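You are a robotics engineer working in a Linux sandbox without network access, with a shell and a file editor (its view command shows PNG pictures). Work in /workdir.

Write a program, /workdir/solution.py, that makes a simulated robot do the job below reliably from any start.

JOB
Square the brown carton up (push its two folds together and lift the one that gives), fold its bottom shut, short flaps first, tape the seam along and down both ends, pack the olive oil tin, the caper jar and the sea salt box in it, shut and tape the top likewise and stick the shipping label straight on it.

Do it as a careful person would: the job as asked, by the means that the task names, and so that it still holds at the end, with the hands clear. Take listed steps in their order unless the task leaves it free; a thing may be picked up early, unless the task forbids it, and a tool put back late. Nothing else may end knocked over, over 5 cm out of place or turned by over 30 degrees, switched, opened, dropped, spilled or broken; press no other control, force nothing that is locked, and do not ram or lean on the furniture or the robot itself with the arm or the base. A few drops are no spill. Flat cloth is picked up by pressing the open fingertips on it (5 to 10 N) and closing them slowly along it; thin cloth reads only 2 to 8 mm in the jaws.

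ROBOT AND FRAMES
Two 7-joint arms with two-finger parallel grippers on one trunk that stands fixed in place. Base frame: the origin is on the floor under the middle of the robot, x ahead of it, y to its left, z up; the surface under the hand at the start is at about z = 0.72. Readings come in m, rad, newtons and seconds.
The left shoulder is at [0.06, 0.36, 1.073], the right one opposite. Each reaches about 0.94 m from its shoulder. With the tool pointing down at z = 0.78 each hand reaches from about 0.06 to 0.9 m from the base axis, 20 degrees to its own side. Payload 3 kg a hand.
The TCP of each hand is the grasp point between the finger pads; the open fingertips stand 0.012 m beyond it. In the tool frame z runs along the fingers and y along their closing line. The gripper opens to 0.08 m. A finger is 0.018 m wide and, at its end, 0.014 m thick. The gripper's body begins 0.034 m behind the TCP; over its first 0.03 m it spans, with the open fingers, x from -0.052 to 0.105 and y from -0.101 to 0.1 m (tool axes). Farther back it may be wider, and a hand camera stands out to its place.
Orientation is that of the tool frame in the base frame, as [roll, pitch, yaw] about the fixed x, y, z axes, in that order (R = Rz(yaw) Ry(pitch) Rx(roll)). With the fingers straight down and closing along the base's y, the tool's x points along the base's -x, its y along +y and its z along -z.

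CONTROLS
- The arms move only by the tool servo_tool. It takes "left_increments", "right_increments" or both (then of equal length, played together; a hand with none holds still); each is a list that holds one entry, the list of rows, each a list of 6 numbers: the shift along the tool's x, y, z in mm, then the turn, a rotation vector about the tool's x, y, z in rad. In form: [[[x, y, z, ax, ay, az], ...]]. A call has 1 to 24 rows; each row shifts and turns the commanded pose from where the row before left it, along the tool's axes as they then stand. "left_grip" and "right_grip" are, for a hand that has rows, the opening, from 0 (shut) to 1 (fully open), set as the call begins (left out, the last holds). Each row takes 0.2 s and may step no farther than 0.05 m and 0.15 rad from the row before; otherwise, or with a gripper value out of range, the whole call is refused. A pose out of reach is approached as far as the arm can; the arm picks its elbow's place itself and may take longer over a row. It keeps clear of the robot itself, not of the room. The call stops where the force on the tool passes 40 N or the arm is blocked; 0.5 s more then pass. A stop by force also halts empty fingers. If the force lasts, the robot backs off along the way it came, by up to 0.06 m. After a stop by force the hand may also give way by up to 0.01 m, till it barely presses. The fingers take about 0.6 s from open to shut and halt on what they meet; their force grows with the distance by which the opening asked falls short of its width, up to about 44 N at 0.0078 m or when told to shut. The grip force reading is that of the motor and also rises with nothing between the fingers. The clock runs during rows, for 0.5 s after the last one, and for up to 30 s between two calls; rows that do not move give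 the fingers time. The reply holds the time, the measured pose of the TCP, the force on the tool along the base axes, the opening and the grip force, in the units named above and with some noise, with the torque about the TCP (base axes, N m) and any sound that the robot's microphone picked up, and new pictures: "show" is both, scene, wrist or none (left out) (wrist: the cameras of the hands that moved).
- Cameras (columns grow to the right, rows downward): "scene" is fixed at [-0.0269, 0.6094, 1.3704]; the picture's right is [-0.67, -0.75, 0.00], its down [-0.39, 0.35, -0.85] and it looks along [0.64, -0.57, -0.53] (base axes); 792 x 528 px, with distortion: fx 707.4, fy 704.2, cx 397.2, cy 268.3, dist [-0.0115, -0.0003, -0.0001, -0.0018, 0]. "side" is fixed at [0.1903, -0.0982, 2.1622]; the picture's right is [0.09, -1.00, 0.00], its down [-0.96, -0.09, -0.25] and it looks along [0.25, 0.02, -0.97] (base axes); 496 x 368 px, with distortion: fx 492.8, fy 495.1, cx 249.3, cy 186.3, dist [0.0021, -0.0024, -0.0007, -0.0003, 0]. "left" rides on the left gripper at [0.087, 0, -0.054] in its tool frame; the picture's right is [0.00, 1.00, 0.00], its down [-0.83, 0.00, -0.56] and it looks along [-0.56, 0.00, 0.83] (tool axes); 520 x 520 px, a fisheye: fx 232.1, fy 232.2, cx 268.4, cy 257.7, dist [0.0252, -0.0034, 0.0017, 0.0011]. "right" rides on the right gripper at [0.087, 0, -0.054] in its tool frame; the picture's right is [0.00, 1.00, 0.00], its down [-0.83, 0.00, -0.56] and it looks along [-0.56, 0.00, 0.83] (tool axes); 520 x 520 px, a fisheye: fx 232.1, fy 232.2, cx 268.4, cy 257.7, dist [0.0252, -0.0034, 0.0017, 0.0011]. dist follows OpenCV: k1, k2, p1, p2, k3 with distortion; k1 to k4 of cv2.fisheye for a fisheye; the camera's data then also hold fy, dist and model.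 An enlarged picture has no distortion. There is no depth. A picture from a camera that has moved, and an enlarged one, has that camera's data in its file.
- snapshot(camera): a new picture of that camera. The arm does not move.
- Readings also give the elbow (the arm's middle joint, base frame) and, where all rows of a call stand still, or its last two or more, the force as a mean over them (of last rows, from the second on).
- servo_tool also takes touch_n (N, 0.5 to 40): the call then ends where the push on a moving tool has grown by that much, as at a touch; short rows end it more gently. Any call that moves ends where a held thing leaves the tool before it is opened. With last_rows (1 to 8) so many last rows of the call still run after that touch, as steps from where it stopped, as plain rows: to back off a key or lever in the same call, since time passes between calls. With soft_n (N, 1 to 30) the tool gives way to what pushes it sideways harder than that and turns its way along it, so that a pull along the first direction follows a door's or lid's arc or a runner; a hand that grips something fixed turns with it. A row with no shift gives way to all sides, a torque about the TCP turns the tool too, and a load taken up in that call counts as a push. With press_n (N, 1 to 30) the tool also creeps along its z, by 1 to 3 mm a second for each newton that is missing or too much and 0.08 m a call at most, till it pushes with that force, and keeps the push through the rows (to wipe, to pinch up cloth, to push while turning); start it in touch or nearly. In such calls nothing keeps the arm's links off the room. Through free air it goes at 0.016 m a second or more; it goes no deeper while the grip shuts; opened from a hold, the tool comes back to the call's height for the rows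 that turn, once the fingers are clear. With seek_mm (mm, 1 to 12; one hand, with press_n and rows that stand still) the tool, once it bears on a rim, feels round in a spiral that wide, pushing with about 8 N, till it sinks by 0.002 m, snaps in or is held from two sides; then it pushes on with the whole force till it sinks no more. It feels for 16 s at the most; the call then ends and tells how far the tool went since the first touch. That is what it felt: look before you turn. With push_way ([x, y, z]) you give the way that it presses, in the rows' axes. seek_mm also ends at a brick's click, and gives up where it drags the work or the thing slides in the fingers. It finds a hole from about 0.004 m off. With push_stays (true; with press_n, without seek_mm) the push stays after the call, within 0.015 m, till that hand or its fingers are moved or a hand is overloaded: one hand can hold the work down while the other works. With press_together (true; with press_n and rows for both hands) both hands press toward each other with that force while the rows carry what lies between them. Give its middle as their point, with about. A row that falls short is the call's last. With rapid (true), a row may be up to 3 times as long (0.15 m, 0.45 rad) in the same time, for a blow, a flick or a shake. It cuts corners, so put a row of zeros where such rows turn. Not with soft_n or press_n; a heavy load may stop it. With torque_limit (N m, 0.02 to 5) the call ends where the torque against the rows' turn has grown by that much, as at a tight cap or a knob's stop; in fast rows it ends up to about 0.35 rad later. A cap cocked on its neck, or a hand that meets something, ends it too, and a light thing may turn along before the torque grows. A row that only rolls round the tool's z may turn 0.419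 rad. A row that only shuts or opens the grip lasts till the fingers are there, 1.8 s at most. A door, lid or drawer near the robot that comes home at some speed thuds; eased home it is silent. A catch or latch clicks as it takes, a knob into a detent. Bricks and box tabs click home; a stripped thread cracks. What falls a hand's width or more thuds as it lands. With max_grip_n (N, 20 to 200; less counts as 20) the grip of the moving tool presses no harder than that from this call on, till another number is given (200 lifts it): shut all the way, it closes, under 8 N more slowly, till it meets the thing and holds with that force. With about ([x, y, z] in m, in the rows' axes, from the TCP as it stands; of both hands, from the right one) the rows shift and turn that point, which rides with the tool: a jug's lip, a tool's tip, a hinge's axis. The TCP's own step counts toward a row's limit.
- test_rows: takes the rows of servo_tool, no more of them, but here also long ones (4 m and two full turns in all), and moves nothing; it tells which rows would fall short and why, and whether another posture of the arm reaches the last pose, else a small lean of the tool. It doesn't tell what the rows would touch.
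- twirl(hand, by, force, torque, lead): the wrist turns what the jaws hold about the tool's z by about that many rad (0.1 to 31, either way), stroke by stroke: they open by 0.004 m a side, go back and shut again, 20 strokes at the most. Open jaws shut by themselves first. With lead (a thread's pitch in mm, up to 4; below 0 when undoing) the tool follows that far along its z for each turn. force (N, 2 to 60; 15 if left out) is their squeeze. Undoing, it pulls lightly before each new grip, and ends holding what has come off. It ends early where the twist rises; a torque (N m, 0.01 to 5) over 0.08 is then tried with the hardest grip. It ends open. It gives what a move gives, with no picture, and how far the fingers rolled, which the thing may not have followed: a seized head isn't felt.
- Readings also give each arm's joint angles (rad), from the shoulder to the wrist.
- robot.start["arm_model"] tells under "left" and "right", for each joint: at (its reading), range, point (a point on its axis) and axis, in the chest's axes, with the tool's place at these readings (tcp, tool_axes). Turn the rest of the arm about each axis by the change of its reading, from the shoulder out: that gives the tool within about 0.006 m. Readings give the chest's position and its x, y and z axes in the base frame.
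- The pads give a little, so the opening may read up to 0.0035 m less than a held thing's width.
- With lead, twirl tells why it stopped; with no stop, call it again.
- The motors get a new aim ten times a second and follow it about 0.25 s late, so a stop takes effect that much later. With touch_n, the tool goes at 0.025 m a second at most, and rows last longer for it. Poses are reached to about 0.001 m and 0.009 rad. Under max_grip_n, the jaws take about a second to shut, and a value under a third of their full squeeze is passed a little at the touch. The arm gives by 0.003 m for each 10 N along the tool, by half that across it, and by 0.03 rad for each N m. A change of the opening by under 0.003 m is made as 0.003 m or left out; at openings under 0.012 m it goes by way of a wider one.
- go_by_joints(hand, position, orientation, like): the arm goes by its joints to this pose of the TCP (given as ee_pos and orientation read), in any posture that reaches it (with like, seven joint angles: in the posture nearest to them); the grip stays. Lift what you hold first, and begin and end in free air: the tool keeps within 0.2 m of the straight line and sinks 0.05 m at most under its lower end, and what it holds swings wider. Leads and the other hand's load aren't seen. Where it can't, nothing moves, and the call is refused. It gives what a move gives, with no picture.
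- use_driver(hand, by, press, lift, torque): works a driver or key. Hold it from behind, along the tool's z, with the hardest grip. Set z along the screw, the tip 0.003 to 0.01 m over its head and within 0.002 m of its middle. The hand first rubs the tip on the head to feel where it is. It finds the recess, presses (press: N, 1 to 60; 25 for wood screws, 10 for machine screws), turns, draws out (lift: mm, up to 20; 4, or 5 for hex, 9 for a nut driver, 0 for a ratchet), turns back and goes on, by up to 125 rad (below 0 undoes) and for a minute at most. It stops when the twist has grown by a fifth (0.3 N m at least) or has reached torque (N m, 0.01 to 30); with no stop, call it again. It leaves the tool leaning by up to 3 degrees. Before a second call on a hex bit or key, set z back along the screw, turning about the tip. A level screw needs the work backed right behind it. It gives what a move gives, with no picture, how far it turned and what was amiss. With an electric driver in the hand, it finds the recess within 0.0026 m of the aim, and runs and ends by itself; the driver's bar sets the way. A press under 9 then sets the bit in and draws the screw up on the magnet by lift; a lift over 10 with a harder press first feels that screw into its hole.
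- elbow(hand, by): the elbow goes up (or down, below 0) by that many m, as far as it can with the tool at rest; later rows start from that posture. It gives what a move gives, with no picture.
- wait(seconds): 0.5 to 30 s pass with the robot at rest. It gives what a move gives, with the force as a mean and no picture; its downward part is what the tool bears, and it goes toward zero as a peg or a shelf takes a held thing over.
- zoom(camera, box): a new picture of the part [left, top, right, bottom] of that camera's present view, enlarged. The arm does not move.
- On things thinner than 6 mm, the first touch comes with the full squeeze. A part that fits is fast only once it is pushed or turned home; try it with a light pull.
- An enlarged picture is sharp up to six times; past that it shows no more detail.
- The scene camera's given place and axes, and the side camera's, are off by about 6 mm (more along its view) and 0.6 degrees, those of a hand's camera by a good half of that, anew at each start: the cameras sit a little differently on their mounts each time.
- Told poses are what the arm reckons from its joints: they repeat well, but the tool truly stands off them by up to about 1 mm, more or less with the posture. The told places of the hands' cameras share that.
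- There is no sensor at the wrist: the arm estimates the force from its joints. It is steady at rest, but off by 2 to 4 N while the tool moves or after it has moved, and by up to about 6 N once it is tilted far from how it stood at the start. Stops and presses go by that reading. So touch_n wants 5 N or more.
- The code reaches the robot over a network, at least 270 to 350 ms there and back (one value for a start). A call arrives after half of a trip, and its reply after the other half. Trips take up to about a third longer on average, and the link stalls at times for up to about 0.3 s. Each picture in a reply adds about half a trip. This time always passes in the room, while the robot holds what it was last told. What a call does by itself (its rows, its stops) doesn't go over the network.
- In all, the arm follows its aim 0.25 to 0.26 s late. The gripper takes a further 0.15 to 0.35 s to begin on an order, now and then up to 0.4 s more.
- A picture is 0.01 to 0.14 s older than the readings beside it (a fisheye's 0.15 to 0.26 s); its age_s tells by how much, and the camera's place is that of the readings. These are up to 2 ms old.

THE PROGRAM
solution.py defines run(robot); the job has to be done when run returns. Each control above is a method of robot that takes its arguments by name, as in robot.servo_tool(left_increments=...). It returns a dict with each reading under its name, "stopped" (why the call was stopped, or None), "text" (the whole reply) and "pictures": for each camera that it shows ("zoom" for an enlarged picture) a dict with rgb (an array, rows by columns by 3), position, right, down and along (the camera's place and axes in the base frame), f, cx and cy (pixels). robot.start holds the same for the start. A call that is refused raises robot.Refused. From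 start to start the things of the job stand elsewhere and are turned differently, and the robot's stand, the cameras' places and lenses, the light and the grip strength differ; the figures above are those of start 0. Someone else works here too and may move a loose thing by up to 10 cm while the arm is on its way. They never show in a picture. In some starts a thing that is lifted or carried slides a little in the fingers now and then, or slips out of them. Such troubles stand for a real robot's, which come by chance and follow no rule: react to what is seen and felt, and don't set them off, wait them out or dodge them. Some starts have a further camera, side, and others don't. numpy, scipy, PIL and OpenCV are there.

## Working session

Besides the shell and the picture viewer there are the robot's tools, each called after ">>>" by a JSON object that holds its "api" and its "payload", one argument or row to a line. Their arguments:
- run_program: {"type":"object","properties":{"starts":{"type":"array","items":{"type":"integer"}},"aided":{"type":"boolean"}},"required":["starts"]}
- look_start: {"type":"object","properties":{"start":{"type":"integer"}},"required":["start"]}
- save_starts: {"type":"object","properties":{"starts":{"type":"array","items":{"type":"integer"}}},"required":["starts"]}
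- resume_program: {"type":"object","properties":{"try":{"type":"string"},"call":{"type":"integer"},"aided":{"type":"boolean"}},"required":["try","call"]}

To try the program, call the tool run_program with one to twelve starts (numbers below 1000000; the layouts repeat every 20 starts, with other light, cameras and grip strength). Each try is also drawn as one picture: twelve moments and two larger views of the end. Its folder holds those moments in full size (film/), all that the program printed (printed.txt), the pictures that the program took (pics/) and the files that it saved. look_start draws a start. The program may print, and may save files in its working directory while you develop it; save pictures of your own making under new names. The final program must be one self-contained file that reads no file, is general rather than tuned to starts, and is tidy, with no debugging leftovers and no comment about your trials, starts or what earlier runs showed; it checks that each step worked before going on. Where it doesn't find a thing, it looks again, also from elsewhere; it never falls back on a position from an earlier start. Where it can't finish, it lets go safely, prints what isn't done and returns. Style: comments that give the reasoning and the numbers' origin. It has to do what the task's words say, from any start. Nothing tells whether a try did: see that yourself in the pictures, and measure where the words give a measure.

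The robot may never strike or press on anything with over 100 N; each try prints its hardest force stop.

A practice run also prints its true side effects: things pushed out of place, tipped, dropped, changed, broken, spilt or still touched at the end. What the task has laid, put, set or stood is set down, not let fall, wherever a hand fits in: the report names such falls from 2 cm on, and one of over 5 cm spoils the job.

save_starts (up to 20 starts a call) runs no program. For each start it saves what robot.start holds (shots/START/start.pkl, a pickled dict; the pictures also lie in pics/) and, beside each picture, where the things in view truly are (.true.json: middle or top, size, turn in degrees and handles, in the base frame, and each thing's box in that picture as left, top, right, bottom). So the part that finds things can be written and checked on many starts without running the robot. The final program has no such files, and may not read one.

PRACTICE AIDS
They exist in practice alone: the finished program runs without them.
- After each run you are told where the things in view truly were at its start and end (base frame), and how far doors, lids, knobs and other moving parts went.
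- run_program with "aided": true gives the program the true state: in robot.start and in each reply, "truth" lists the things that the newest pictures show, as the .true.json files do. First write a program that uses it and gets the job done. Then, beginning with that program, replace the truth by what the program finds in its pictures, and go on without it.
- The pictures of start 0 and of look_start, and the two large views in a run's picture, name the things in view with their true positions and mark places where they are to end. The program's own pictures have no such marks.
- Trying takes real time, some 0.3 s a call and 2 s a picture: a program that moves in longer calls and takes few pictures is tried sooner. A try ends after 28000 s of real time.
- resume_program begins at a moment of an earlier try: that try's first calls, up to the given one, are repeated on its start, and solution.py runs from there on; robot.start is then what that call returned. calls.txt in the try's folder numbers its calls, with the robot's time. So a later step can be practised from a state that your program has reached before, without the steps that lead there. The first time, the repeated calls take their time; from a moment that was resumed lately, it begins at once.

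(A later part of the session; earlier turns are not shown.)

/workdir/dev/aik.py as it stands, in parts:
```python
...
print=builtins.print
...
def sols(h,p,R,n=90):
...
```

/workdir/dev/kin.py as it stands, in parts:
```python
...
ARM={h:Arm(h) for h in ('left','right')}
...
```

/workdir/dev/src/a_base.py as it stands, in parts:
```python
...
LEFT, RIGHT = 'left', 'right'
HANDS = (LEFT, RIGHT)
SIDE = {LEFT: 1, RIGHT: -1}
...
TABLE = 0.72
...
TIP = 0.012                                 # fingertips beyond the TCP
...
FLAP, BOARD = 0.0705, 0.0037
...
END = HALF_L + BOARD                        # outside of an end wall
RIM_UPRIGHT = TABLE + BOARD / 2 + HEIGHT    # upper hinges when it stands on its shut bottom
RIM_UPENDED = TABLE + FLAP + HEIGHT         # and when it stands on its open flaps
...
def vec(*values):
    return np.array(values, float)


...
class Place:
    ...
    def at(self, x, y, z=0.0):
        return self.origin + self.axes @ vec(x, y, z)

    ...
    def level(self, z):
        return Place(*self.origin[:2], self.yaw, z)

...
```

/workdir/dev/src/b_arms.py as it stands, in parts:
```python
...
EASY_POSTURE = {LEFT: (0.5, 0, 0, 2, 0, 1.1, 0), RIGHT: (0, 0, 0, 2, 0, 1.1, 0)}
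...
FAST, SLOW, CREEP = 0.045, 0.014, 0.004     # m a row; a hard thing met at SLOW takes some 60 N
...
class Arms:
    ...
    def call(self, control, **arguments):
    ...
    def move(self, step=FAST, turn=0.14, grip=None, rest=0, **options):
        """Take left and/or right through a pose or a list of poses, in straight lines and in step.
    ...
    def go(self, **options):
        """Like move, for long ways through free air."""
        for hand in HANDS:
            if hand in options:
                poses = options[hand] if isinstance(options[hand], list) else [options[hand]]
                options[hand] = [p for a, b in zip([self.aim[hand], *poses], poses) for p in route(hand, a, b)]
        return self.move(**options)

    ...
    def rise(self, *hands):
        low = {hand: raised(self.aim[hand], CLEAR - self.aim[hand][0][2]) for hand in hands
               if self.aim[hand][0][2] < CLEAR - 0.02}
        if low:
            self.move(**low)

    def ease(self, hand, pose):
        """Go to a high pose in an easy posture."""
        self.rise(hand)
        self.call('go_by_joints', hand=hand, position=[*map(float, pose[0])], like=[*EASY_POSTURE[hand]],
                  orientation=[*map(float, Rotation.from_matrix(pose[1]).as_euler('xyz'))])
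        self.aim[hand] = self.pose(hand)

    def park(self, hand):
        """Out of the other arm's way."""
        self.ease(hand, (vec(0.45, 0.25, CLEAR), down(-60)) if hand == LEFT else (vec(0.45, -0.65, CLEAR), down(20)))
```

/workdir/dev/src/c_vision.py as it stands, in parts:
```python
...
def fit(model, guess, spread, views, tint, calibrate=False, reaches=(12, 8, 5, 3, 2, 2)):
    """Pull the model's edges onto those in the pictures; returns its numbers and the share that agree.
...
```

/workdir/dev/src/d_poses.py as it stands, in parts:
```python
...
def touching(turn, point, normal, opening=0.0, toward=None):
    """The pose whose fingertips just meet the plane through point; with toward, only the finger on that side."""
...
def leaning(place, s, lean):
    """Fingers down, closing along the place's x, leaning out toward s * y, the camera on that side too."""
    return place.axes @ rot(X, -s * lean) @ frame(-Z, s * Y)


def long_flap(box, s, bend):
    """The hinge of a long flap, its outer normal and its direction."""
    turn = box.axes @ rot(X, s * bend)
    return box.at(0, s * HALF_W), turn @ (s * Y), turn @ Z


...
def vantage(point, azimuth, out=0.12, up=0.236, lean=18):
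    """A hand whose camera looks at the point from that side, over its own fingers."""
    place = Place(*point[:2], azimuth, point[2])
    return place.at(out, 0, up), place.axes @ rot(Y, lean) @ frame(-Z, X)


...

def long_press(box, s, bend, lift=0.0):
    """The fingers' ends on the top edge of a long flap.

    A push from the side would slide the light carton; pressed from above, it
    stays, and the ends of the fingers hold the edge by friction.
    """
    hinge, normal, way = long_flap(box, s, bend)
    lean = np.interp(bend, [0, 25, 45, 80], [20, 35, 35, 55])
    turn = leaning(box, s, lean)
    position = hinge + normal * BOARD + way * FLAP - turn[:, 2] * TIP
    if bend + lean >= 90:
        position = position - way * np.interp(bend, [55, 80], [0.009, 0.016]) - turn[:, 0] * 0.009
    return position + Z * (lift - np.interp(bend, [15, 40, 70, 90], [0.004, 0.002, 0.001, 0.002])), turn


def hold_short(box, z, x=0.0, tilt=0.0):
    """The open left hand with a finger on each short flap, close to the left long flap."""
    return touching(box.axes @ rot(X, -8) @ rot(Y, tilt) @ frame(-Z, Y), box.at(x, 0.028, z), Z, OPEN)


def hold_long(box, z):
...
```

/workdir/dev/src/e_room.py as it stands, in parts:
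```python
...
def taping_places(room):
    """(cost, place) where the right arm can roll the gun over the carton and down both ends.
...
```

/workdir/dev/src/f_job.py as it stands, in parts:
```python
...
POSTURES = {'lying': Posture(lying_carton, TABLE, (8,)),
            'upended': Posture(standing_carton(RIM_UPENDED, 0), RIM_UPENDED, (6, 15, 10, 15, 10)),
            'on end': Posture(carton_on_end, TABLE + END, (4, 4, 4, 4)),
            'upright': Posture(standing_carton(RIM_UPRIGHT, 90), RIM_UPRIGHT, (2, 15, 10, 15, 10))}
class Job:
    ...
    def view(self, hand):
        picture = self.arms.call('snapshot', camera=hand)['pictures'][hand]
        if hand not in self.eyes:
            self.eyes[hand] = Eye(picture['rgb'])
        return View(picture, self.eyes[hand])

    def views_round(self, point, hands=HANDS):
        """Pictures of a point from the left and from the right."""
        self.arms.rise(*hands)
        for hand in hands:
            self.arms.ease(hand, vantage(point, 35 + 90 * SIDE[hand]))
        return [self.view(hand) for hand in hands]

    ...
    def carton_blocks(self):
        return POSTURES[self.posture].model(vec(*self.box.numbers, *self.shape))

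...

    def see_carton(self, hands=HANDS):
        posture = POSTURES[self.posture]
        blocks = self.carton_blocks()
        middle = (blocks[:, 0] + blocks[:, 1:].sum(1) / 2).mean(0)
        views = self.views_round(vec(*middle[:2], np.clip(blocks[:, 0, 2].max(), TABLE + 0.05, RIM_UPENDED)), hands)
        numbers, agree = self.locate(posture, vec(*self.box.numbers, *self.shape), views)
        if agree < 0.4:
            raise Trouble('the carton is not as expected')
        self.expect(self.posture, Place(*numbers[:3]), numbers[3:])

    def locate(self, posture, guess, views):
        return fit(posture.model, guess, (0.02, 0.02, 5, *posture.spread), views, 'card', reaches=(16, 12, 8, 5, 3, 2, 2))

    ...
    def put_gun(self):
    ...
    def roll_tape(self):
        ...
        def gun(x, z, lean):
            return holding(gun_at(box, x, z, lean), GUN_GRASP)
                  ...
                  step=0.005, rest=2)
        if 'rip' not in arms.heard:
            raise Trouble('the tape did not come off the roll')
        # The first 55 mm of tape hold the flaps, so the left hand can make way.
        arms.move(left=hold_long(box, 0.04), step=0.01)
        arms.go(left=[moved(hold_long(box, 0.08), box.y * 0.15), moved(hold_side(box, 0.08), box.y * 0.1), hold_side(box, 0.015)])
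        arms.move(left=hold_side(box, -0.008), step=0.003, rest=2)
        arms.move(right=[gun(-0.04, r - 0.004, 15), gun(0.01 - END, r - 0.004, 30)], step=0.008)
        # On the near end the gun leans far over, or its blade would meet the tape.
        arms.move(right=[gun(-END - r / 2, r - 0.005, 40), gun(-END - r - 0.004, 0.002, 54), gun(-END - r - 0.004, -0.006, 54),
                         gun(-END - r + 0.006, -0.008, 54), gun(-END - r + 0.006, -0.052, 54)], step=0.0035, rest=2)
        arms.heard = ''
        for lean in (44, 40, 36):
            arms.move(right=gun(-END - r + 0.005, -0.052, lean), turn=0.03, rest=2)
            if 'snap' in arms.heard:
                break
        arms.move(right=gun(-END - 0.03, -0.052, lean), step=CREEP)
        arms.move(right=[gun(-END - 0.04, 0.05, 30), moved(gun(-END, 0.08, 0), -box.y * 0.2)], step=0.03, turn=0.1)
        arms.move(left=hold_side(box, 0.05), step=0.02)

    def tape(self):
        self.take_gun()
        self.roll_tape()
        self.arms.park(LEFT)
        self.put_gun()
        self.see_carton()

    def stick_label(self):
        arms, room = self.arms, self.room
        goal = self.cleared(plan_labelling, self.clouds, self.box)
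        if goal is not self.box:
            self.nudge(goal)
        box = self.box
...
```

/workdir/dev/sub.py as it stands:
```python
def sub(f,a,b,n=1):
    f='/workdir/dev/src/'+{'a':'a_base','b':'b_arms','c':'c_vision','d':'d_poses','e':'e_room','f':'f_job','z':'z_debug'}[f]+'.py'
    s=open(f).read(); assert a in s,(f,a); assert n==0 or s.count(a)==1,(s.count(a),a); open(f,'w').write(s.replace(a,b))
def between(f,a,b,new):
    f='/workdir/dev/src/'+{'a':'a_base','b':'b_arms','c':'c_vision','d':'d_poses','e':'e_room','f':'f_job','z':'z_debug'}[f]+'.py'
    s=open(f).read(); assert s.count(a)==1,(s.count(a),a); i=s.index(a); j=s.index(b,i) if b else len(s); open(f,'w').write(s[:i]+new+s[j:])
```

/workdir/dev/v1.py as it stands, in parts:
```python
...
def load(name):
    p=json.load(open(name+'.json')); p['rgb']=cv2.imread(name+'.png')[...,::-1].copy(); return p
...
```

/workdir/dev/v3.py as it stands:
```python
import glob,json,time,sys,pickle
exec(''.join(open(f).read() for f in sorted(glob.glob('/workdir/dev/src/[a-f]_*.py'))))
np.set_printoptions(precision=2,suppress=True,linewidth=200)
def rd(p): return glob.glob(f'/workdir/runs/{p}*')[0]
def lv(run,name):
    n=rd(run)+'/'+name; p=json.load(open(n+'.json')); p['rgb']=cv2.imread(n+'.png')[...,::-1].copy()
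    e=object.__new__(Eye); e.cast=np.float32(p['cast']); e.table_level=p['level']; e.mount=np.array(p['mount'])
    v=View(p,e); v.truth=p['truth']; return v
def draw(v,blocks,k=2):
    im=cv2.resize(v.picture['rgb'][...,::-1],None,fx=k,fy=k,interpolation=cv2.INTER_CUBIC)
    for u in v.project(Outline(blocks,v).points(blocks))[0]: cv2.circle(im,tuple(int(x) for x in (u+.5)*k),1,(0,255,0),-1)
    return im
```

View /tmp/a.jpg

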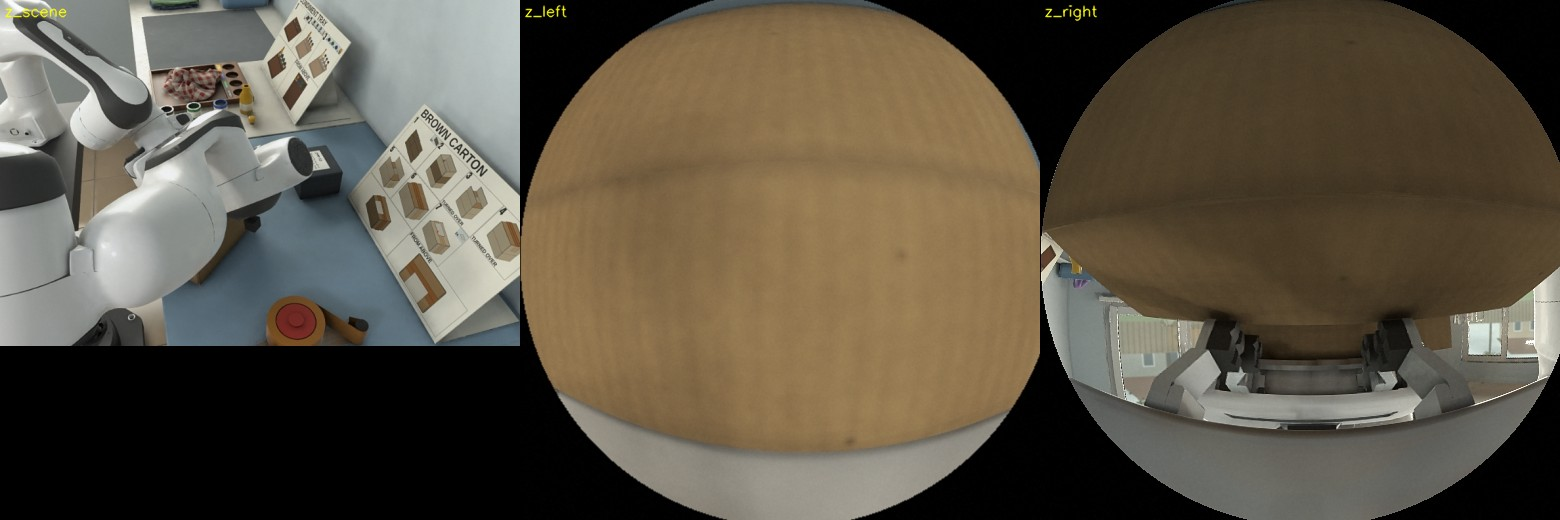

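```bash
cd /workdir; sed -n 1,20p runs/062_start5/q.txt | cut -c1-180; python3 - <<'E'
import pickle
s=pickle.load(open('/workdir/shots/5/start.pkl','rb'))
for j in s['arm_model']['left']['joints'] if 'joints' in s['arm_model']['left'] else s['arm_model']['left']: print(j)
E
cat dev/aik.py | head -70
```

```text
1 178 wait L(413,-104,1127) F(1,-1,-0) o40.3 q(0.7,-0.1,0.2,2.1,0.0,0.8,-0.1) R(551,-301,1128) F(0,-0,0) o80.0 q(1.8,-1.2,-1.2,2.0,-0.8,1.7,-1.4)
75 179 servo L(413,-104,1127) F(0,-2,-0) o40.3 q(0.7,-0.1,0.2,2.1,0.0,0.8,-0.1) R(615,-373,1069) F(-0,-1,1) o60.2 q(1.9,-1.3,-1.3,1.8,-0.9,1.7,-1.6)
76 181 servo L(474,-170,1041) F(1,-1,2) o80.0 q(0.6,0.4,0.2,1.7,0.3,1.0,-0.2) R(614,-373,1069) F(-1,-2,-0) o60.2 q(1.9,-1.3,-1.3,1.8,-0.9,1.7,-1.6)
77 182 servo L(474,-170,976) F(2,-1,2) o80.0 q(0.6,0.4,0.2,1.8,0.3,0.8,-0.3) R(614,-373,1069) F(-0,-1,0) o60.2 q(1.9,-1.3,-1.3,1.8,-0.9,1.7,-1.6)
78 188 servo L(463,-179,900) F(-0,-1,6) o80.0 q(0.9,0.5,0.0,1.8,-0.0,0.6,0.0) R(614,-373,1069) F(0,-1,-0) o60.2 q(1.9,-1.3,-1.3,1.8,-0.9,1.7,-1.6)
79 189 servo L(463,-179,900) F(0,-2,5) o80.0 q(0.9,0.5,0.0,1.8,-0.0,0.6,0.0) R(528,-262,984) F(1,-2,2) o60.2 q(1.8,-1.4,-1.4,2.2,-1.0,1.5,-1.3)
80 195 servo L(463,-178,899) F(1,-1,4) o80.0 q(0.9,0.5,0.0,1.8,-0.0,0.6,0.0) R(503,-230,960) F(3,-1,11) o60.2 q(1.8,-1.4,-1.5,2.2,-0.8,1.4,-1.4)
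81 197 servo L(438,-146,1024) F(1,-2,1) o80.0 q(0.9,0.2,0.1,1.9,-0.0,0.8,0.0) R(503,-230,959) F(2,-2,10) o60.2 q(1.8,-1.4,-1.5,2.2,-0.8,1.4,-1.4)
82 199 servo L(433,-140,981) F(0,-3,0) o60.2 q(0.9,0.2,0.1,2.2,-0.0,0.4,0.1) R(503,-230,959) F(3,-1,10) o60.2 q(1.8,-1.4,-1.5,2.2,-0.8,1.4,-1.4)
83 205 servo L(457,-174,960) F(-2,-2,7) o60.2 q(0.9,0.3,0.0,2.2,-0.1,0.0,0.1) R(504,-230,959) F(4,2,6) o60.2 q(1.8,-1.4,-1.5,2.2,-0.8,1.4,-1.4)
84 211 servo L(469,-185,908) F(2,-2,6) o60.2 q(2.0,0.9,-1.1,2.0,2.5,0.4,-1.8) R(493,-218,907) F(-1,-1,8) o60.2 q(1.8,-1.4,-1.7,2.2,-0.6,1.3,-1.6)
85 214 servo L(438,-146,988) F(1,-2,1) o60.2 q(2.1,0.5,-1.1,2.2,1.3,0.3,-0.9) R(523,-257,989) F(0,-1,1) o60.2 q(1.8,-1.2,-1.5,2.2,-0.6,1.4,-1.5)
86 219 servo L(441,-218,1045) F(1,-2,-0) o80.0 q(2.1,0.7,-1.2,2.0,0.2,0.4,-2.1) R(584,-335,1089) F(1,-1,2) o80.0 q(1.9,-1.2,-1.4,1.8,-0.5,1.7,-1.6)
87 221 servo L(441,-225,1050) F(1,-4,-0) o80.0 q(2.1,0.7,-1.2,1.9,0.2,0.5,-2.3) R(584,-335,1089) F(1,-2,2) o80.0 q(1.9,-1.2,-1.4,1.8,-0.5,1.7,-1.6)
88 222 servo L(442,-225,969) F(1,-2,0) o80.0 q(2.1,0.8,-1.1,2.0,0.2,0.3,-2.2) R(584,-335,1089) F(1,-2,1) o80.0 q(1.9,-1.2,-1.4,1.8,-0.5,1.7,-1.6)
89 226 servo L(441,-225,908) F(3,-2,16) o79.7 q(2.0,0.9,-1.0,2.0,0.2,0.2,-2.2) R(584,-335,1089) F(1,-2,2) o80.0 q(1.9,-1.2,-1.4,1.8,-0.5,1.7,-1.6)
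90 228 go_by L(441,-225,908) F(3,-2,16) o79.7 q(2.0,0.9,-1.0,2.0,0.2,0.2,-2.2) R(550,-299,1126) F(-0,-0,1) o80.0 q(1.7,-1.0,-1.3,2.0,-0.6,1.6,-1.5)
92 232 go_by L(441,-225,908) F(3,-2,16) o79.7 q(2.0,0.9,-1.0,2.0,0.2,0.2,-2.2) R(510,-501,969) F(-1,-2,1) o80.0 q(0.1,-0.1,-0.4,2.5,-0.0,0.8,-0.5)
94 234 servo L(441,-225,908) F(2,-2,15) o79.7 q(2.0,0.9,-1.0,2.0,0.2,0.2,-2.2) R(510,-501,811) F(-1,-3,0) o49.9 q(0.1,0.3,-0.3,2.5,0.3,0.4,-0.7)
95 236 servo L(441,-225,908) F(3,-3,15) o79.7 q(2.0,0.9,-1.0,2.0,0.2,0.2,-2.2) R(510,-501,751) F(0,-2,-0) o49.9 q(-0.0,0.5,-0.2,2.4,0.4,0.2,-0.8)
at
range
point
axis
slides
tcp
tool_axes
"""analytic IK (all postures) + capsule model, physical Franka conventions inside; q in reading conventions outside"""
from kin import *
print=builtins.print
SH={'right':A(0.06,-0.36,1.073),'left':A(0.06,0.36,1.073)}
def nrm(v): return v/np.linalg.norm(v,axis=-1,keepdims=True)
def dot(a,b): return (a*b).sum(-1)
def ang(a,b,ax): return np.arctan2(dot(np.cross(a,b),ax),dot(a,b))
LIM=ARM['right'].lim
L1=np.hypot(.316,.0825); L2=np.hypot(.384,.0825); B1=np.arctan2(.0825,.316); B2=np.arctan2(.0825,.384)
def sols(h,p,R,n=90):
    sg=1 if h=='right' else -1; lim=ARM[h].lim
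    q7=np.linspace(lim[6,0],lim[6,1],n); z=R[:,2]; S=SH[h]
    th=-sg*q7
    x6=(-R[:,0])*np.cos(th)[:,None]+np.cross(z,-R[:,0])*np.sin(th)[:,None]   # from wrist point to flange axis
    Pw=p-0.207*z-0.088*x6; a6=np.cross(x6,z)
    d=np.linalg.norm(Pw-S,axis=1); u=(Pw-S)/d[:,None]
    with np.errstate(invalid='ignore'):
        gw=np.arccos((d*d+L2*L2-L1*L1)/(2*d*L2)); gs=np.arccos((d*d+L1*L1-L2*L2)/(2*d*L1))
        g=gw+B2; up_=u-a6*dot(u,a6)[:,None]; m=np.linalg.norm(up_,axis=1); up_/=m[:,None]; e=np.arccos(np.cos(g)/m)
    out=[]
    for s in (1,-1):
        a5=up_*np.cos(e)[:,None]+s*np.cross(a6,up_)*np.sin(e)[:,None]
        v=-nrm(a5-u*dot(a5,u)[:,None]); a4=np.cross(v,u)
        t=gs+B1; a3=u*np.cos(t)[:,None]+v*np.sin(t)[:,None]; El=S+L1*(u*np.cos(gs)[:,None]+v*np.sin(gs)[:,None])
        q4=t+g; q6=ang(a5,np.broadcast_to(z,a5.shape),a6); q6=(q6+1.8)%(2*np.pi)-1.8; q5=ang(a4,a6,a5)
        for s2 in (1,-1):
            q2=s2*np.arccos(a3[:,2]); q1=np.arctan2(s2*a3[:,1],s2*a3[:,0]); a2=np.c_[-np.sin(q1),np.cos(q1),0*q1]; q3=ang(a2,a4,a3)
            q=np.c_[sg*q1,q2,sg*q3,q4,sg*q5,q6,q7]; out.append(np.c_[q,El])
    o=np.vstack(out); o=o[~np.isnan(o).any(1)]
    mg=np.minimum(o[:,:7]-lim[:,0],lim[:,1]-o[:,:7]).min(1)
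    return o[mg>0,:7],o[mg>0,7:],mg[mg>0]
def caps(h,q):
    p,R,P,W=ARM[h].fk(q); sg=1 if h=='right' else -1; S=SH[h]; a3=sg*W[2]; a4=W[3]; a5=sg*W[4]; a6=W[5]; z=R[:,2]; w=P[4]; E=P[3]; x,y=R[:,0],R[:,1]
    f=p-0.207*z; bl=unit(-x+y) 
    return dict(base=(S-Z*0.3,S-Z*0.1,.075),sh=(S-W[1]*.06,S+W[1]*.06,.06),upper=(S+a3*.1,S+a3*.25,.06),elbow=(E-a4*.06,E+a4*.06,.06),fore=(w-a5*.33,w-a5*.22,.06),
      strut=(w-a5*.2+a6*.07,w-a5*.05+a6*.085,.028),cheek=(w-a6*.0,w+a6*.075,.055),l6=(f-z*.035,f+z*.09,.048),
      hand=(p-z*.07-y*.075,p-z*.07+y*.075,.035),cam=(p+x*.087-z*.054,p+x*.035-z*.115,.02))
def segd(a,b,c,d):
    t=np.linspace(0,1,12)[:,None]; P=a+(b-a)*t; v=d-c; s=np.clip((P-c)@v/(v@v),0,1)[:,None]; return np.linalg.norm(P-c-s*v,axis=1).min()
def gap(ql,qr):
    Lc,Rc=caps('left',ql),caps('right',qr)
    return min((segd(*a[:2],*b[:2])-a[2]-b[2],i+'/'+j) for i,a in Lc.items() for j,b in Rc.items())
def selfgap(h,q):
    c=caps(h,q); return min((segd(*c[i][:2],*c[j][:2])-c[i][2]-c[j][2],i+'/'+j) for i in ('cheek','l6','hand','cam') for j in ('base','sh','upper'))
def best(h,p,R):
    q,E,m=sols(h,p,R)
    if not len(q): return None,-1
    i=np.argmax(E[:,2]+np.minimum(m,0.25)*0.5-0.002*np.abs(q[:,[0,2,4]]).sum(1)); return q[i],m[i]
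if __name__=='__main__':
    for h in ARM:
        a=ARM[h]; p,R=a.fk(a.at)[:2]; q,E,m=sols(h,p,R,400); i=np.abs(q-a.at).sum(1).argmin(); print(q[i],a.at,len(q))
        q0=np.array([.3,.5,.4,2.2,.9,1.3,-.5]); p,R=a.fk(q0)[:2]; q,E,m=sols(h,p,R,400); i=np.abs(q-q0).sum(1).argmin(); print(q[i])
```

```bash
cd /workdir/dev
cat > k3.py <<'E'
import aik, numpy as np
exec(open('v3.py').read())
print(aik.ARM['left'].lim.T)
class R: front=0.25
for cost,p in [x for x in taping_places(R) if x[0]<4][::14]:
    s=f'{cost:.1f} {p.numbers} '
    for rim in (RIM_UPENDED,RIM_UPRIGHT):
        box=p.level(rim)
        for bend,lean in ((38,28),(90,30),(90,55)):
            hinge,normal,way=long_flap(box,1,bend)
            pose=touching(leaning(box,1,lean),hinge+normal*BOARD+way*.056,normal,.06)
            q,E,m=aik.sols('left',*pose,200); k=(abs(q[:,4])<1)&(q[:,1]>-0.5)
            s+=' %.2f'%q[k][np.argmax(E[k,2]),5] if k.any() else ' none'
        s+=' |'
    print(s)
E
python3 k3.py; cat p1.py | head -40
```

```text
[[-2.86 -1.73 -2.86  0.1  -2.86 -0.58 -3.65]
 [ 2.86  1.73  2.86  3.04  2.86  3.12  2.08]]
3.4 [ 0.48 -0.33 30.4 ]  0.35 0.28 -0.38 | 0.23 0.19 -0.46 |
2.0 [ 0.44 -0.18 45.1 ]  0.15 0.05 none | 0.01 -0.09 none |
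1.8 [ 0.49 -0.3  32.25]  0.30 0.23 -0.44 | 0.18 0.13 -0.52 |
1.4 [ 0.43 -0.15 46.95]  0.12 0.01 none | -0.03 -0.16 none |
0.8 [ 0.49 -0.27 33.05]  0.27 0.19 -0.47 | 0.15 0.09 -0.56 |
1.0 [ 0.43 -0.12 47.75]  0.10 -0.02 none | -0.08 -0.20 none |
0.3 [ 0.5  -0.25 33.85]  0.24 0.16 -0.51 | 0.11 0.05 none |
1.1 [ 0.43 -0.1  48.55]  0.08 -0.05 none | -0.13 -0.24 none |
0.1 [ 0.5  -0.22 34.65]  0.21 0.12 -0.55 | 0.08 0.01 none |
1.6 [ 0.42 -0.07 49.35]  0.06 -0.10 none | -0.16 -0.28 none |
0.4 [ 0.5  -0.2  35.45]  0.18 0.09 none | 0.04 -0.03 none |
2.5 [ 0.41 -0.05 50.15]  0.04 -0.14 none | -0.20 -0.33 none |
1.0 [ 0.5  -0.17 36.25]  0.15 0.06 none | 0.01 -0.07 none |
3.2 [ 0.55 -0.31 22.35]  0.44 0.39 -0.25 | 0.34 0.30 -0.31 |
2.1 [ 0.5  -0.14 37.05]  0.13 0.02 none | -0.02 -0.11 none |
3.4 [ 0.54 -0.22 28.4 ]  0.29 0.21 -0.48 | 0.17 0.11 -0.57 |
from v1 import *
exec(''.join(open(f'/workdir/dev/src/{n}.py').read() for n in ('b_arms','d_poses','e_room')))
def room_of(i):
    V,eye,T=survey(i); v0=[V['v0',h] for h in HANDS]; room=Room(*find_table(v0)); on=room.on_table
    c=find_flat_carton(v0[:1],on) or find_flat_carton(v0[1:],on)
    p,a=fit(lying_carton,vec(*c.numbers,2),(0.02,0.02,5,0.1),list(V.values()),'card',True)
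    room.gun=find_gun(v0,on); room.label=find_label(v0,on); room.leaflet=find_leaflet(v0[1],room)
    for n in GOODS: room.goods[n]=find_good(n,v0[:1],on)
    return room,Place(*p[:3]),T
def fp(r):
    p,b=r; return ('(%.2f %.2f %3.0f)'%tuple(p.numbers) if p else '(   None    )')+''.join(n[-3] for n in b).ljust(2)
if __name__=='__main__':
  t0=time.time(); cl=Clouds(); print(time.time()-t0,{k:len(v) for k,v in vars(cl).items()})
  for i in range(20):
    room,flat,T=room_of(i); t0=time.time(); pr=2.0
    sq=plan_squaring(room,cl,flat,pr); b=plan_bottom(room,cl,pr); s=f'{i:2d} lf%.2f %.2f %.2f'%room.leaflet+' tin%4.0f '%wrap(room.goods[TIN].yaw-T[TIN]['yaw'])+fp((flat,[]))+'sq'+fp(sq)+'bot'+fp(b)
    if b[0]:
        c=plan_clamping(room,cl,b[0],pr); s+='sh'+fp(plan_short_flaps(room,cl,b[0],pr))+'cl'+fp(c)+'end'+fp(plan_on_end(room,cl,c[0] or b[0],pr))
    t=plan_top(room,cl,pr); print(s+'top'+fp(t),t[0] and plan_label(room,t[0]),'%.1fs'%(time.time()-t0))
```

```bash
cd /workdir/dev; python3 - <<'E'
from sub import *
between('d','def long_press(','def hold_short(','''def long_press(box, s, bend, lift=0.0):
    """The fingers' ends on a long flap.

    A push from the side would slide the empty carton, so there they bear on the
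    flap's top edge from above and hold it by friction. The two hands lean
    apart, the left one less: its wrist would pass through straight and flip.
    """
    hinge, normal, way = long_flap(box, s, bend)
    lean = np.interp(bend, [0, 25, 38, 80], [20, 28, 28, 30] if s > 0 else [20, 35, 42, 58])
    turn = leaning(box, s, lean)
    empty = box.origin[2] > RIM_UPRIGHT + 0.01
    if empty and bend + lean < 90:
        depth = np.interp(bend, [15, 40, 70], [0.005, 0.003, 0.001])
        return hinge + normal * BOARD + way * FLAP + turn @ vec(0.003, 0, -TIP) + Z * (lift - depth), turn
    reach = np.interp(bend + lean, [90, 115], [0.066, 0.056]) if empty else 0.056
    position = touching(turn, hinge + normal * BOARD + way * reach, normal)[0]
    return position + normal * (lift if bend < 45 else 0) + Z * (lift - np.interp(bend, [70, 90], [0.001, 0.002])), turn


''')
sub('f','''    def see_carton(self, hands=HANDS):
        posture = POSTURES[self.posture]
        blocks = self.carton_blocks()
        middle = (blocks[:, 0] + blocks[:, 1:].sum(1) / 2).mean(0)
        views = self.views_round(vec(*middle[:2], np.clip(blocks[:, 0, 2].max(), TABLE + 0.05, RIM_UPENDED)), hands)
''','''    def see_carton(self, hands=HANDS, views=None):
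        posture = POSTURES[self.posture]
        blocks = self.carton_blocks()
        middle = (blocks[:, 0] + blocks[:, 1:].sum(1) / 2).mean(0)
        views = views or self.views_round(vec(*middle[:2], np.clip(blocks[:, 0, 2].max(), TABLE + 0.05, RIM_UPENDED)), hands)
''')
sub('f','''        return fit(posture.model, guess, (0.02, 0.02, 5, *posture.spread), views, 'card', reaches=(16, 12, 8, 5, 3, 2, 2))''',
'''        # Shut flaps show no edges of their own, and those of the tape would mislead them.
        spread = np.where(guess[3:] > 89, 0.01, posture.spread)
        return fit(posture.model, guess, (0.02, 0.02, 5, *spread), views, 'card', reaches=(16, 12, 8, 5, 3, 2, 2))''')
sub('f','''        self.put_gun()
        self.see_carton()
''','''        self.put_gun()
        self.arms.park(RIGHT)
        views = []
        for end, azimuth in ((-1, 160), (1, 15)):
            self.arms.ease(LEFT, vantage(self.box.at(end * 0.07, 0), self.box.yaw + azimuth, 0.17, 0.17, 25))
            views.append(self.view(LEFT))
        self.see_carton(views=views)
''')
E
./B 062 16
```

```text
resume 062_start5 call 275
```

>>> {"api": "resume_program", "payload": {
  "try": "062_start5",
  "call": 275,
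  "aided": true
}}

```text
start 5: the program ran to its end; ended at 857 s after 62 calls; force stops 0; side effects: none; picture: runs/063_start5/film.png
truly, at the start (base frame, m): brown carton middle [0.518, -0.125, 0.722], turned -90.0 degrees; olive oil tin middle [0.422, 0.16, 0.74], turned -38.0 degrees; brown carton inside top [0.473, -0.125, 0.793], turned -90.0 degrees; caper jar middle [0.596, 0.136, 0.753], turned -19.0 degrees; sea salt box middle [0.755, 0.088, 0.74], turned -99.0 degrees; shipping label middle [0.743, -0.045, 0.795], turned -90.0 degrees; brown carton back top flap middle [0.604, -0.265, 0.731], turned to 0.0 degrees (shut 90.0, open 0.0); brown carton back wall middle [0.518, -0.265, 0.731], turned to 178.0 degrees (shut 90.0, open 0.0); brown carton front top flap middle [0.604, -0.125, 0.722], turned to 0.0 degrees (shut 90.0, open 0.0); green lid middle [0.513, 0.265, 0.732], turned -90.0 degrees; brown carton right top flap middle [0.6, -0.3, 0.724], turned to -0.0 degrees (shut 90.0, open 0.0); brown carton left top flap middle [0.6, -0.09, 0.728], turned to 0.0 degrees (shut 90.0, open 0.0); blue lid middle [0.598, 0.265, 0.732], turned -90.0 degrees; brown carton right wall middle [0.518, -0.3, 0.724], turned to 2.0 degrees (shut 90.0, open 0.0); brown carton left wall middle [0.518, -0.09, 0.728], turned to 2.0 degrees (shut 90.0, open 0.0); black lid middle [0.428, 0.265, 0.732], turned -90.0 degrees
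truly, at the end (base frame, m): brown carton middle [0.412, -0.125, 0.772], turned 43.0 degrees; olive oil tin middle [0.479, -0.16, 0.746], turned -139.0 degrees; caper jar middle [0.409, -0.227, 0.76], turned -52.0 degrees; sea salt box middle [0.466, -0.172, 0.786], turned -138.0 degrees; shipping label middle [0.743, -0.045, 0.795], turned -90.0 degrees; black lid middle [0.428, 0.265, 0.732], turned -90.0 degrees; pepper pot middle [0.428, 0.34, 0.743], turned -90.0 degrees; green lid middle [0.513, 0.265, 0.732], turned -90.0 degrees; oregano pot middle [0.513, 0.34, 0.743], turned -90.0 degrees; blue lid middle [0.598, 0.265, 0.732], turned -90.0 degrees; salt pot middle [0.598, 0.34, 0.743], turned -90.0 degrees; red tape gun middle [0.553, -0.473, 0.749], turned 12.0 degrees; oil cruet middle [0.683, 0.34, 0.767], turned -90.0 degrees; yellow stopper middle [0.683, 0.265, 0.733], turned -90.0 degrees
truly, parts that move: brown carton back top flap turns from 90 (shut) to 0 (open) degrees: 0 at the start, -139.5 to 90.3 on the way, 90.3 at the end; brown carton back wall turns from 90 (shut) to 0 (open) degrees: 178 at the start, 90.5 to 178 on the way, 90.9 at the end; brown carton front top flap turns from 90 (shut) to 0 (open) degrees: 0 at the start, -144 to 90.3 on the way, 90.3 at the end; brown carton right top flap turns from 90 (shut) to 0 (open) degrees: -0 at the start, -3.5 to 93.4 on the way, 90 at the end; brown carton left top flap turns from 90 (shut) to 0 (open) degrees: 0 at the start, -2.3 to 105.7 on the way, 90 at the end; brown carton right wall turns from 90 (shut) to 0 (open) degrees: 2 at the start, 2 to 89.5 on the way, 89.1 at the end; brown carton left wall turns from 90 (shut) to 0 (open) degrees: 2 at the start, 2 to 89.5 on the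 way, 89.1 at the end; brown carton front bottom flap turns from 90 (shut) to 0 (open) degrees: -0.2 at the start, -0.2 to 90.4 on the way, 90 at the end
```

```bash
cd /workdir; dev/L 220; ls runs/063_start5 | tr '\n' ' '; sed -n 8,22p runs/063_start5/q.txt | cut -c1-180
```

```text
/workdir/runs/063_start5
[16] folding the long top flaps #276 t687
  #297 see (461,-178,42.8) d(-3,-10) (-1,90,90,90,90) a0.78 e(-0.1,-0.5,0.3)max1.0 dyaw-0.2 kbf=90 ktf=90 fbf=90 ftf=90 lbf=90 ltf=90 lw=89 rbf=90 rtf=90
[17] taping the top #297 t745
  find_gun gun (472,-508,11.3) e(2.2,0.3,0.3)
  #320 servo heard: snap, rip
  #322 servo heard: snap
  REFUSED go_by_joints was refused: it found no way there; nothing moved
FAILED #333 Trouble('go_by_joints was refused: it found no way there; nothing moved')
run:1808 tape:1658 ease:355 call:1741 call:268 
calls.txt film film.png fits.txt log.txt pics printed.txt q.txt solution.py state16.pkl state17.pkl v297r.json v297r.png v300r.json v300r.png z_left.png z_right.png z_scene.png 283 707 servo L(441,-147,831) F(-2,-3,4) o79.7 q(1.0,0.6,-0.0,2.0,0.0,0.5,0.1) R(496,-203,878) F(0,-1,4) o60.2 q(-1.1,1.1,1.3,2.2,-0.4,1.1,-1.8)
284 710 servo L(416,-116,955) F(1,-2,0) o80.0 q(1.0,0.2,-0.1,2.1,0.0,0.6,0.1) R(496,-203,878) F(-0,-2,3) o60.2 q(-1.1,1.1,1.3,2.2,-0.4,1.1,-1.8)
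285 711 servo L(397,-95,901) F(0,-3,0) o60.2 q(1.0,0.2,-0.1,2.4,-0.1,0.2,0.2) R(496,-203,878) F(-0,-1,4) o60.2 q(-1.1,1.1,1.3,2.2,-0.4,1.1,-1.8)
286 717 servo L(430,-130,882) F(1,-0,2) o60.2 q(1.0,0.4,-0.1,2.3,-0.1,-0.0,0.2) R(496,-203,878) F(0,-1,3) o60.2 q(-1.1,1.1,1.3,2.2,-0.4,1.1,-1.8)
287 718 servo L(432,-132,881) F(1,-0,2) o60.2 q(1.0,0.4,-0.1,2.3,-0.1,-0.0,0.2) R(496,-203,878) F(-0,-1,4) o60.2 q(-1.1,1.1,1.3,2.2,-0.4,1.1,-1.8)
288 723 servo L(449,-152,839) F(-1,2,7) o60.2 q(1.0,0.6,-0.1,2.2,-0.1,-0.1,0.2) R(480,-185,838) F(1,0,7) o60.2 q(-1.1,1.3,1.2,2.2,-0.4,1.1,-1.9)
289 725 servo L(449,-152,839) F(-1,3,7) o60.2 q(1.0,0.6,-0.1,2.2,-0.1,-0.1,0.2) R(521,-163,838) F(1,0,7) o60.2 q(-1.0,1.3,1.2,2.0,-0.3,1.2,-1.9)
290 728 servo L(393,-90,928) F(1,-3,1) o60.2 q(1.2,0.2,-0.3,2.5,-0.1,0.0,0.2) R(521,-164,838) F(1,0,6) o60.2 q(-1.0,1.3,1.2,2.0,-0.3,1.2,-1.9)
291 733 servo L(346,-186,922) F(2,-3,-0) o80.0 q(1.6,0.4,-0.4,2.1,-1.0,0.6,-1.2) R(521,-164,838) F(-0,1,6) o60.2 q(-1.0,1.3,1.2,2.0,-0.3,1.2,-1.9)
292 736 servo L(404,-192,856) F(-3,-2,3) o80.0 q(1.5,0.6,-0.4,2.0,-1.1,0.4,-1.1) R(521,-164,838) F(-0,1,6) o60.2 q(-1.0,1.3,1.2,2.0,-0.3,1.2,-1.9)
293 738 servo L(421,-195,839) F(-9,1,18) o79.7 q(1.4,0.7,-0.4,1.9,-1.1,0.4,-1.1) R(520,-163,838) F(-0,1,3) o60.2 q(-1.0,1.3,1.2,2.0,-0.3,1.2,-1.9)
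294 741 servo L(422,-196,839) F(-7,-1,16) o79.7 q(1.4,0.7,-0.4,1.9,-1.1,0.4,-1.1) R(568,-215,999) F(1,-1,1) o60.2 q(-1.1,1.2,1.4,1.8,-0.2,1.5,-1.8)
295 744 servo L(422,-196,839) F(-8,-1,17) o80.0 q(1.4,0.7,-0.4,1.9,-1.1,0.4,-1.1) R(568,-215,1099) F(2,1,1) o60.2 q(-1.1,1.1,1.5,1.7,-0.1,1.6,-1.7)
296 745 go_by L(422,-196,839) F(-7,-1,17) o80.0 q(1.4,0.7,-0.4,1.9,-1.1,0.4,-1.1) R(534,-266,1056) F(-0,1,1) o60.2 q(-1.5,0.7,1.8,2.2,-0.4,1.2,-1.6)
298 747 servo L(422,-196,839) F(-6,-1,16) o80.0 q(1.4,0.7,-0.4,1.9,-1.1,0.4,-1.1) R(533,-267,1100) F(-0,-0,0) o60.2 q(-1.5,0.7,1.9,2.1,-0.4,1.3,-1.6)
```

```bash
cd /workdir; sed -n 23,60p runs/063_start5/q.txt | cut -c1-180 | awk '{print $1,$2,$3,$4,$5,$8,$9,$10}'; python3 - <<'E'
import cv2,glob
print(sorted(glob.glob('/workdir/runs/063_start5/film/*')))
i=cv2.imread('/workdir/runs/063_start5/z_scene.png'); cv2.imwrite('/tmp/a.jpg',cv2.resize(i[150:450,200:620],None,fx=3,fy=3,interpolation=cv2.INTER_CUBIC))
E
```

```text
299 752 go_by L(422,-196,839) F(-7,-1,17) R(511,-500,969) F(-1,-1,1) o60.2
301 755 servo L(422,-196,839) F(-8,-1,18) R(512,-501,811) F(-1,-0,2) o49.9
302 757 servo L(422,-196,839) F(-7,-1,17) R(511,-500,751) F(0,-2,1) o49.9
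303 759 servo L(422,-196,839) F(-7,-1,17) R(511,-500,751) F(-1,-2,1) o22.1
304 760 servo L(422,-196,839) F(-7,-1,17) R(511,-500,791) F(-1,-1,-3) o22.1
305 764 servo L(422,-196,839) F(-7,-1,17) R(511,-500,1111) F(-0,-1,-2) o22.1
306 770 servo L(422,-196,839) F(-7,-1,17) R(618,-117,1099) F(0,-2,-3) o22.1
307 773 servo L(422,-196,839) F(-6,-1,17) R(641,-12,1002) F(0,-1,-2) o22.1
308 774 servo L(422,-196,839) F(-7,-1,17) R(637,-17,951) F(2,-0,-2) o22.1
309 777 servo L(422,-196,839) F(-7,-2,17) R(622,-29,952) F(4,3,-2) o22.4
310 782 servo L(422,-196,839) F(-7,-1,17) R(580,-70,1015) F(0,-1,-2) o22.1
311 786 servo L(422,-196,839) F(-6,-2,16) R(533,-113,1020) F(2,1,6) o22.1
312 788 servo L(423,-204,880) F(1,-2,-1) R(533,-113,1020) F(2,1,7) o22.1
313 794 servo L(346,-64,921) F(1,-2,1) R(533,-113,1020) F(-1,-2,6) o22.1
314 796 servo L(417,-133,855) F(2,-3,2) R(533,-113,1020) F(2,1,8) o22.1
315 799 servo L(418,-133,839) F(1,-0,17) R(533,-113,1020) F(2,-1,8) o22.1
316 805 servo L(418,-133,839) F(1,-1,17) R(399,-239,1023) F(-0,0,14) o22.1
317 808 servo L(418,-133,839) F(1,0,17) R(342,-291,1012) F(2,0,6) o22.1
318 813 servo L(418,-133,839) F(-0,1,18) R(289,-341,976) F(0,0,-0) o22.1
319 819 servo L(418,-133,839) F(0,0,17) R(281,-348,915) F(-3,-4,-2) o22.1
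320 821 servo L(418,-133,839) F(1,0,17) R(281,-348,908) F(-4,-4,-1) o22.1
321 823 servo L(418,-133,839) F(1,0,18) R(300,-332,928) F(-1,-3,-4) o22.1
322 825 servo L(418,-133,839) F(1,0,17) R(307,-324,936) F(-3,-5,-2) o22.1
323 828 servo L(418,-133,839) F(0,-0,17) R(292,-338,936) F(2,-1,-2) o22.1
324 831 servo L(418,-133,839) F(0,0,18) R(542,-377,1091) F(0,-0,-2) o22.1
325 833 servo L(419,-133,890) F(2,-1,2) R(542,-377,1090) F(0,-1,-1) o22.1
326 834 servo L(419,-133,1099) F(1,-1,0) R(542,-377,1091) F(-1,-0,-2) o22.1
327 837 go_by L(450,250,1100) F(1,-2,0) R(542,-377,1091) F(0,-1,-3) o22.1
328 842 servo L(450,250,1100) F(1,-1,0) R(512,-499,1110) F(-1,0,-2) o22.1
329 846 servo L(450,250,1100) F(1,-1,1) R(512,-499,776) F(-2,-3,-4) o22.1
330 849 servo L(450,250,1100) F(1,-1,1) R(512,-499,752) F(-0,-2,-1) o22.1
331 851 servo L(450,250,1100) F(1,-1,1) R(512,-500,751) F(-1,-0,0) o49.9
332 854 servo L(451,250,1100) F(0,-2,1) R(511,-499,1099) F(0,-1,1) o49.9
333 855 go_by L(450,250,1100) F(0,-2,1) R(450,-650,1100) F(1,1,1) o49.9
['/workdir/runs/063_start5/film/00_176s.png', '/workdir/runs/063_start5/film/01_211s.png', '/workdir/runs/063_start5/film/02_238s.png', '/workdir/runs/063_start5/film/03_283s.png', '/workdir/runs/063_start5/film/04_332s.png', '/workdir/runs/063_start5/film/05_394s.png', '/workdir/runs/063_start5/film/06_439s.png', '/workdir/runs/063_start5/film/07_517s.png', '/workdir/runs/063_start5/film/08_608s.png', '/workdir/runs/063_start5/film/09_711s.png', '/workdir/runs/063_start5/film/10_794s.png', '/workdir/runs/063_start5/film/11_857s.png']
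```

View /tmp/a.jpg

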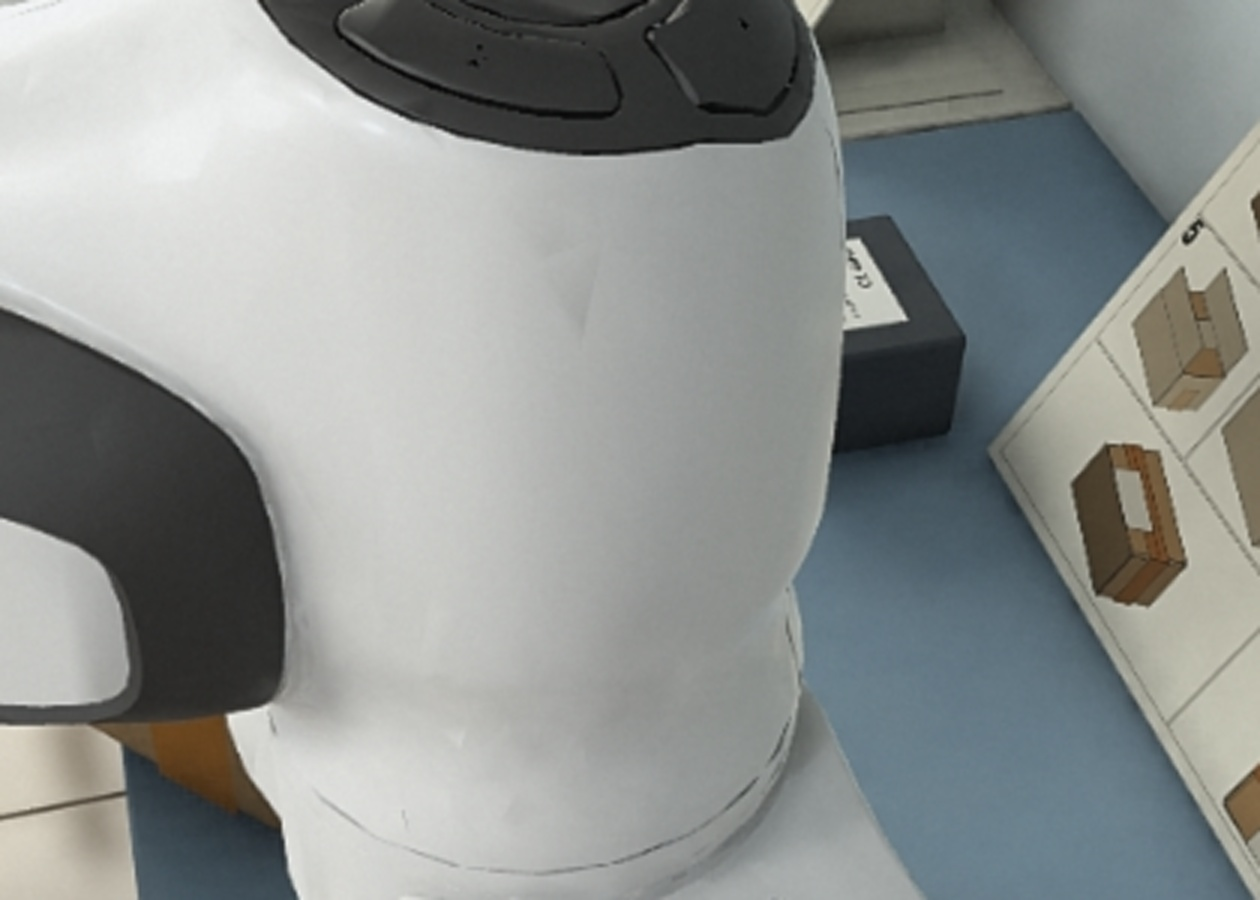

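```bash
cd /workdir/dev; python3 - <<'E'
from sub import *
sub('f','''        self.arms.park(RIGHT)
        views = []
        for end, azimuth in ((-1, 160), (1, 15)):
            self.arms.ease(LEFT, vantage(self.box.at(end * 0.07, 0), self.box.yaw + azimuth, 0.17, 0.17, 25))
            views.append(self.view(LEFT))
        self.see_carton(views=views)
''','''        for hand in HANDS:
            self.arms.ease(hand, vantage(self.box.at(SIDE[hand] * 0.09, 0), self.box.yaw + 135 - 90 * SIDE[hand], 0.11, 0.16, 20))
        self.see_carton(views=[self.view(hand) for hand in HANDS])
''')
between('f','''        # On the near end the gun leans far over''','''        arms.move(right=[gun(-END - 0.04''','''        # On the near end the gun leans far over, or its blade would meet the tape.
        arms.heard = ''
        arms.move(right=[gun(-END - r / 2, r - 0.005, 40), gun(-END - r - 0.004, 0.002, 54), gun(-END - r - 0.004, -0.006, 54),
                         gun(-END - r + 0.006, -0.008, 54), gun(-END - r + 0.006, -0.036, 54)], step=0.0035, rest=1)
        for z, lean in ((-0.044, 54), (-0.05, 54), (-0.05, 44), (-0.05, 40), (-0.05, 36)):
            arms.move(right=gun(-END - r + 0.0055, z, lean), step=0.0035, turn=0.03, rest=2)
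            if 'snap' in arms.heard:
                break
        arms.move(right=gun(-END - 0.03, z, lean), step=CREEP)
''')
sub('b','''        self.rise(hand)
        self.call('go_by_joints', hand=hand, position=[*map(float, pose[0])], like=[*EASY_POSTURE[hand]],
                  orientation=[*map(float, Rotation.from_matrix(pose[1]).as_euler('xyz'))])
        self.aim[hand] = self.pose(hand)
''','''        self.rise(hand)
        try:
            self.call('go_by_joints', hand=hand, position=[*map(float, pose[0])], like=[*EASY_POSTURE[hand]],
                      orientation=[*map(float, Rotation.from_matrix(pose[1]).as_euler('xyz'))])
            self.aim[hand] = self.pose(hand)
        except Trouble:
            self.go(**{hand: pose})
''')
E
./B 062 16
```

```text
resume 062_start5 call 275
```

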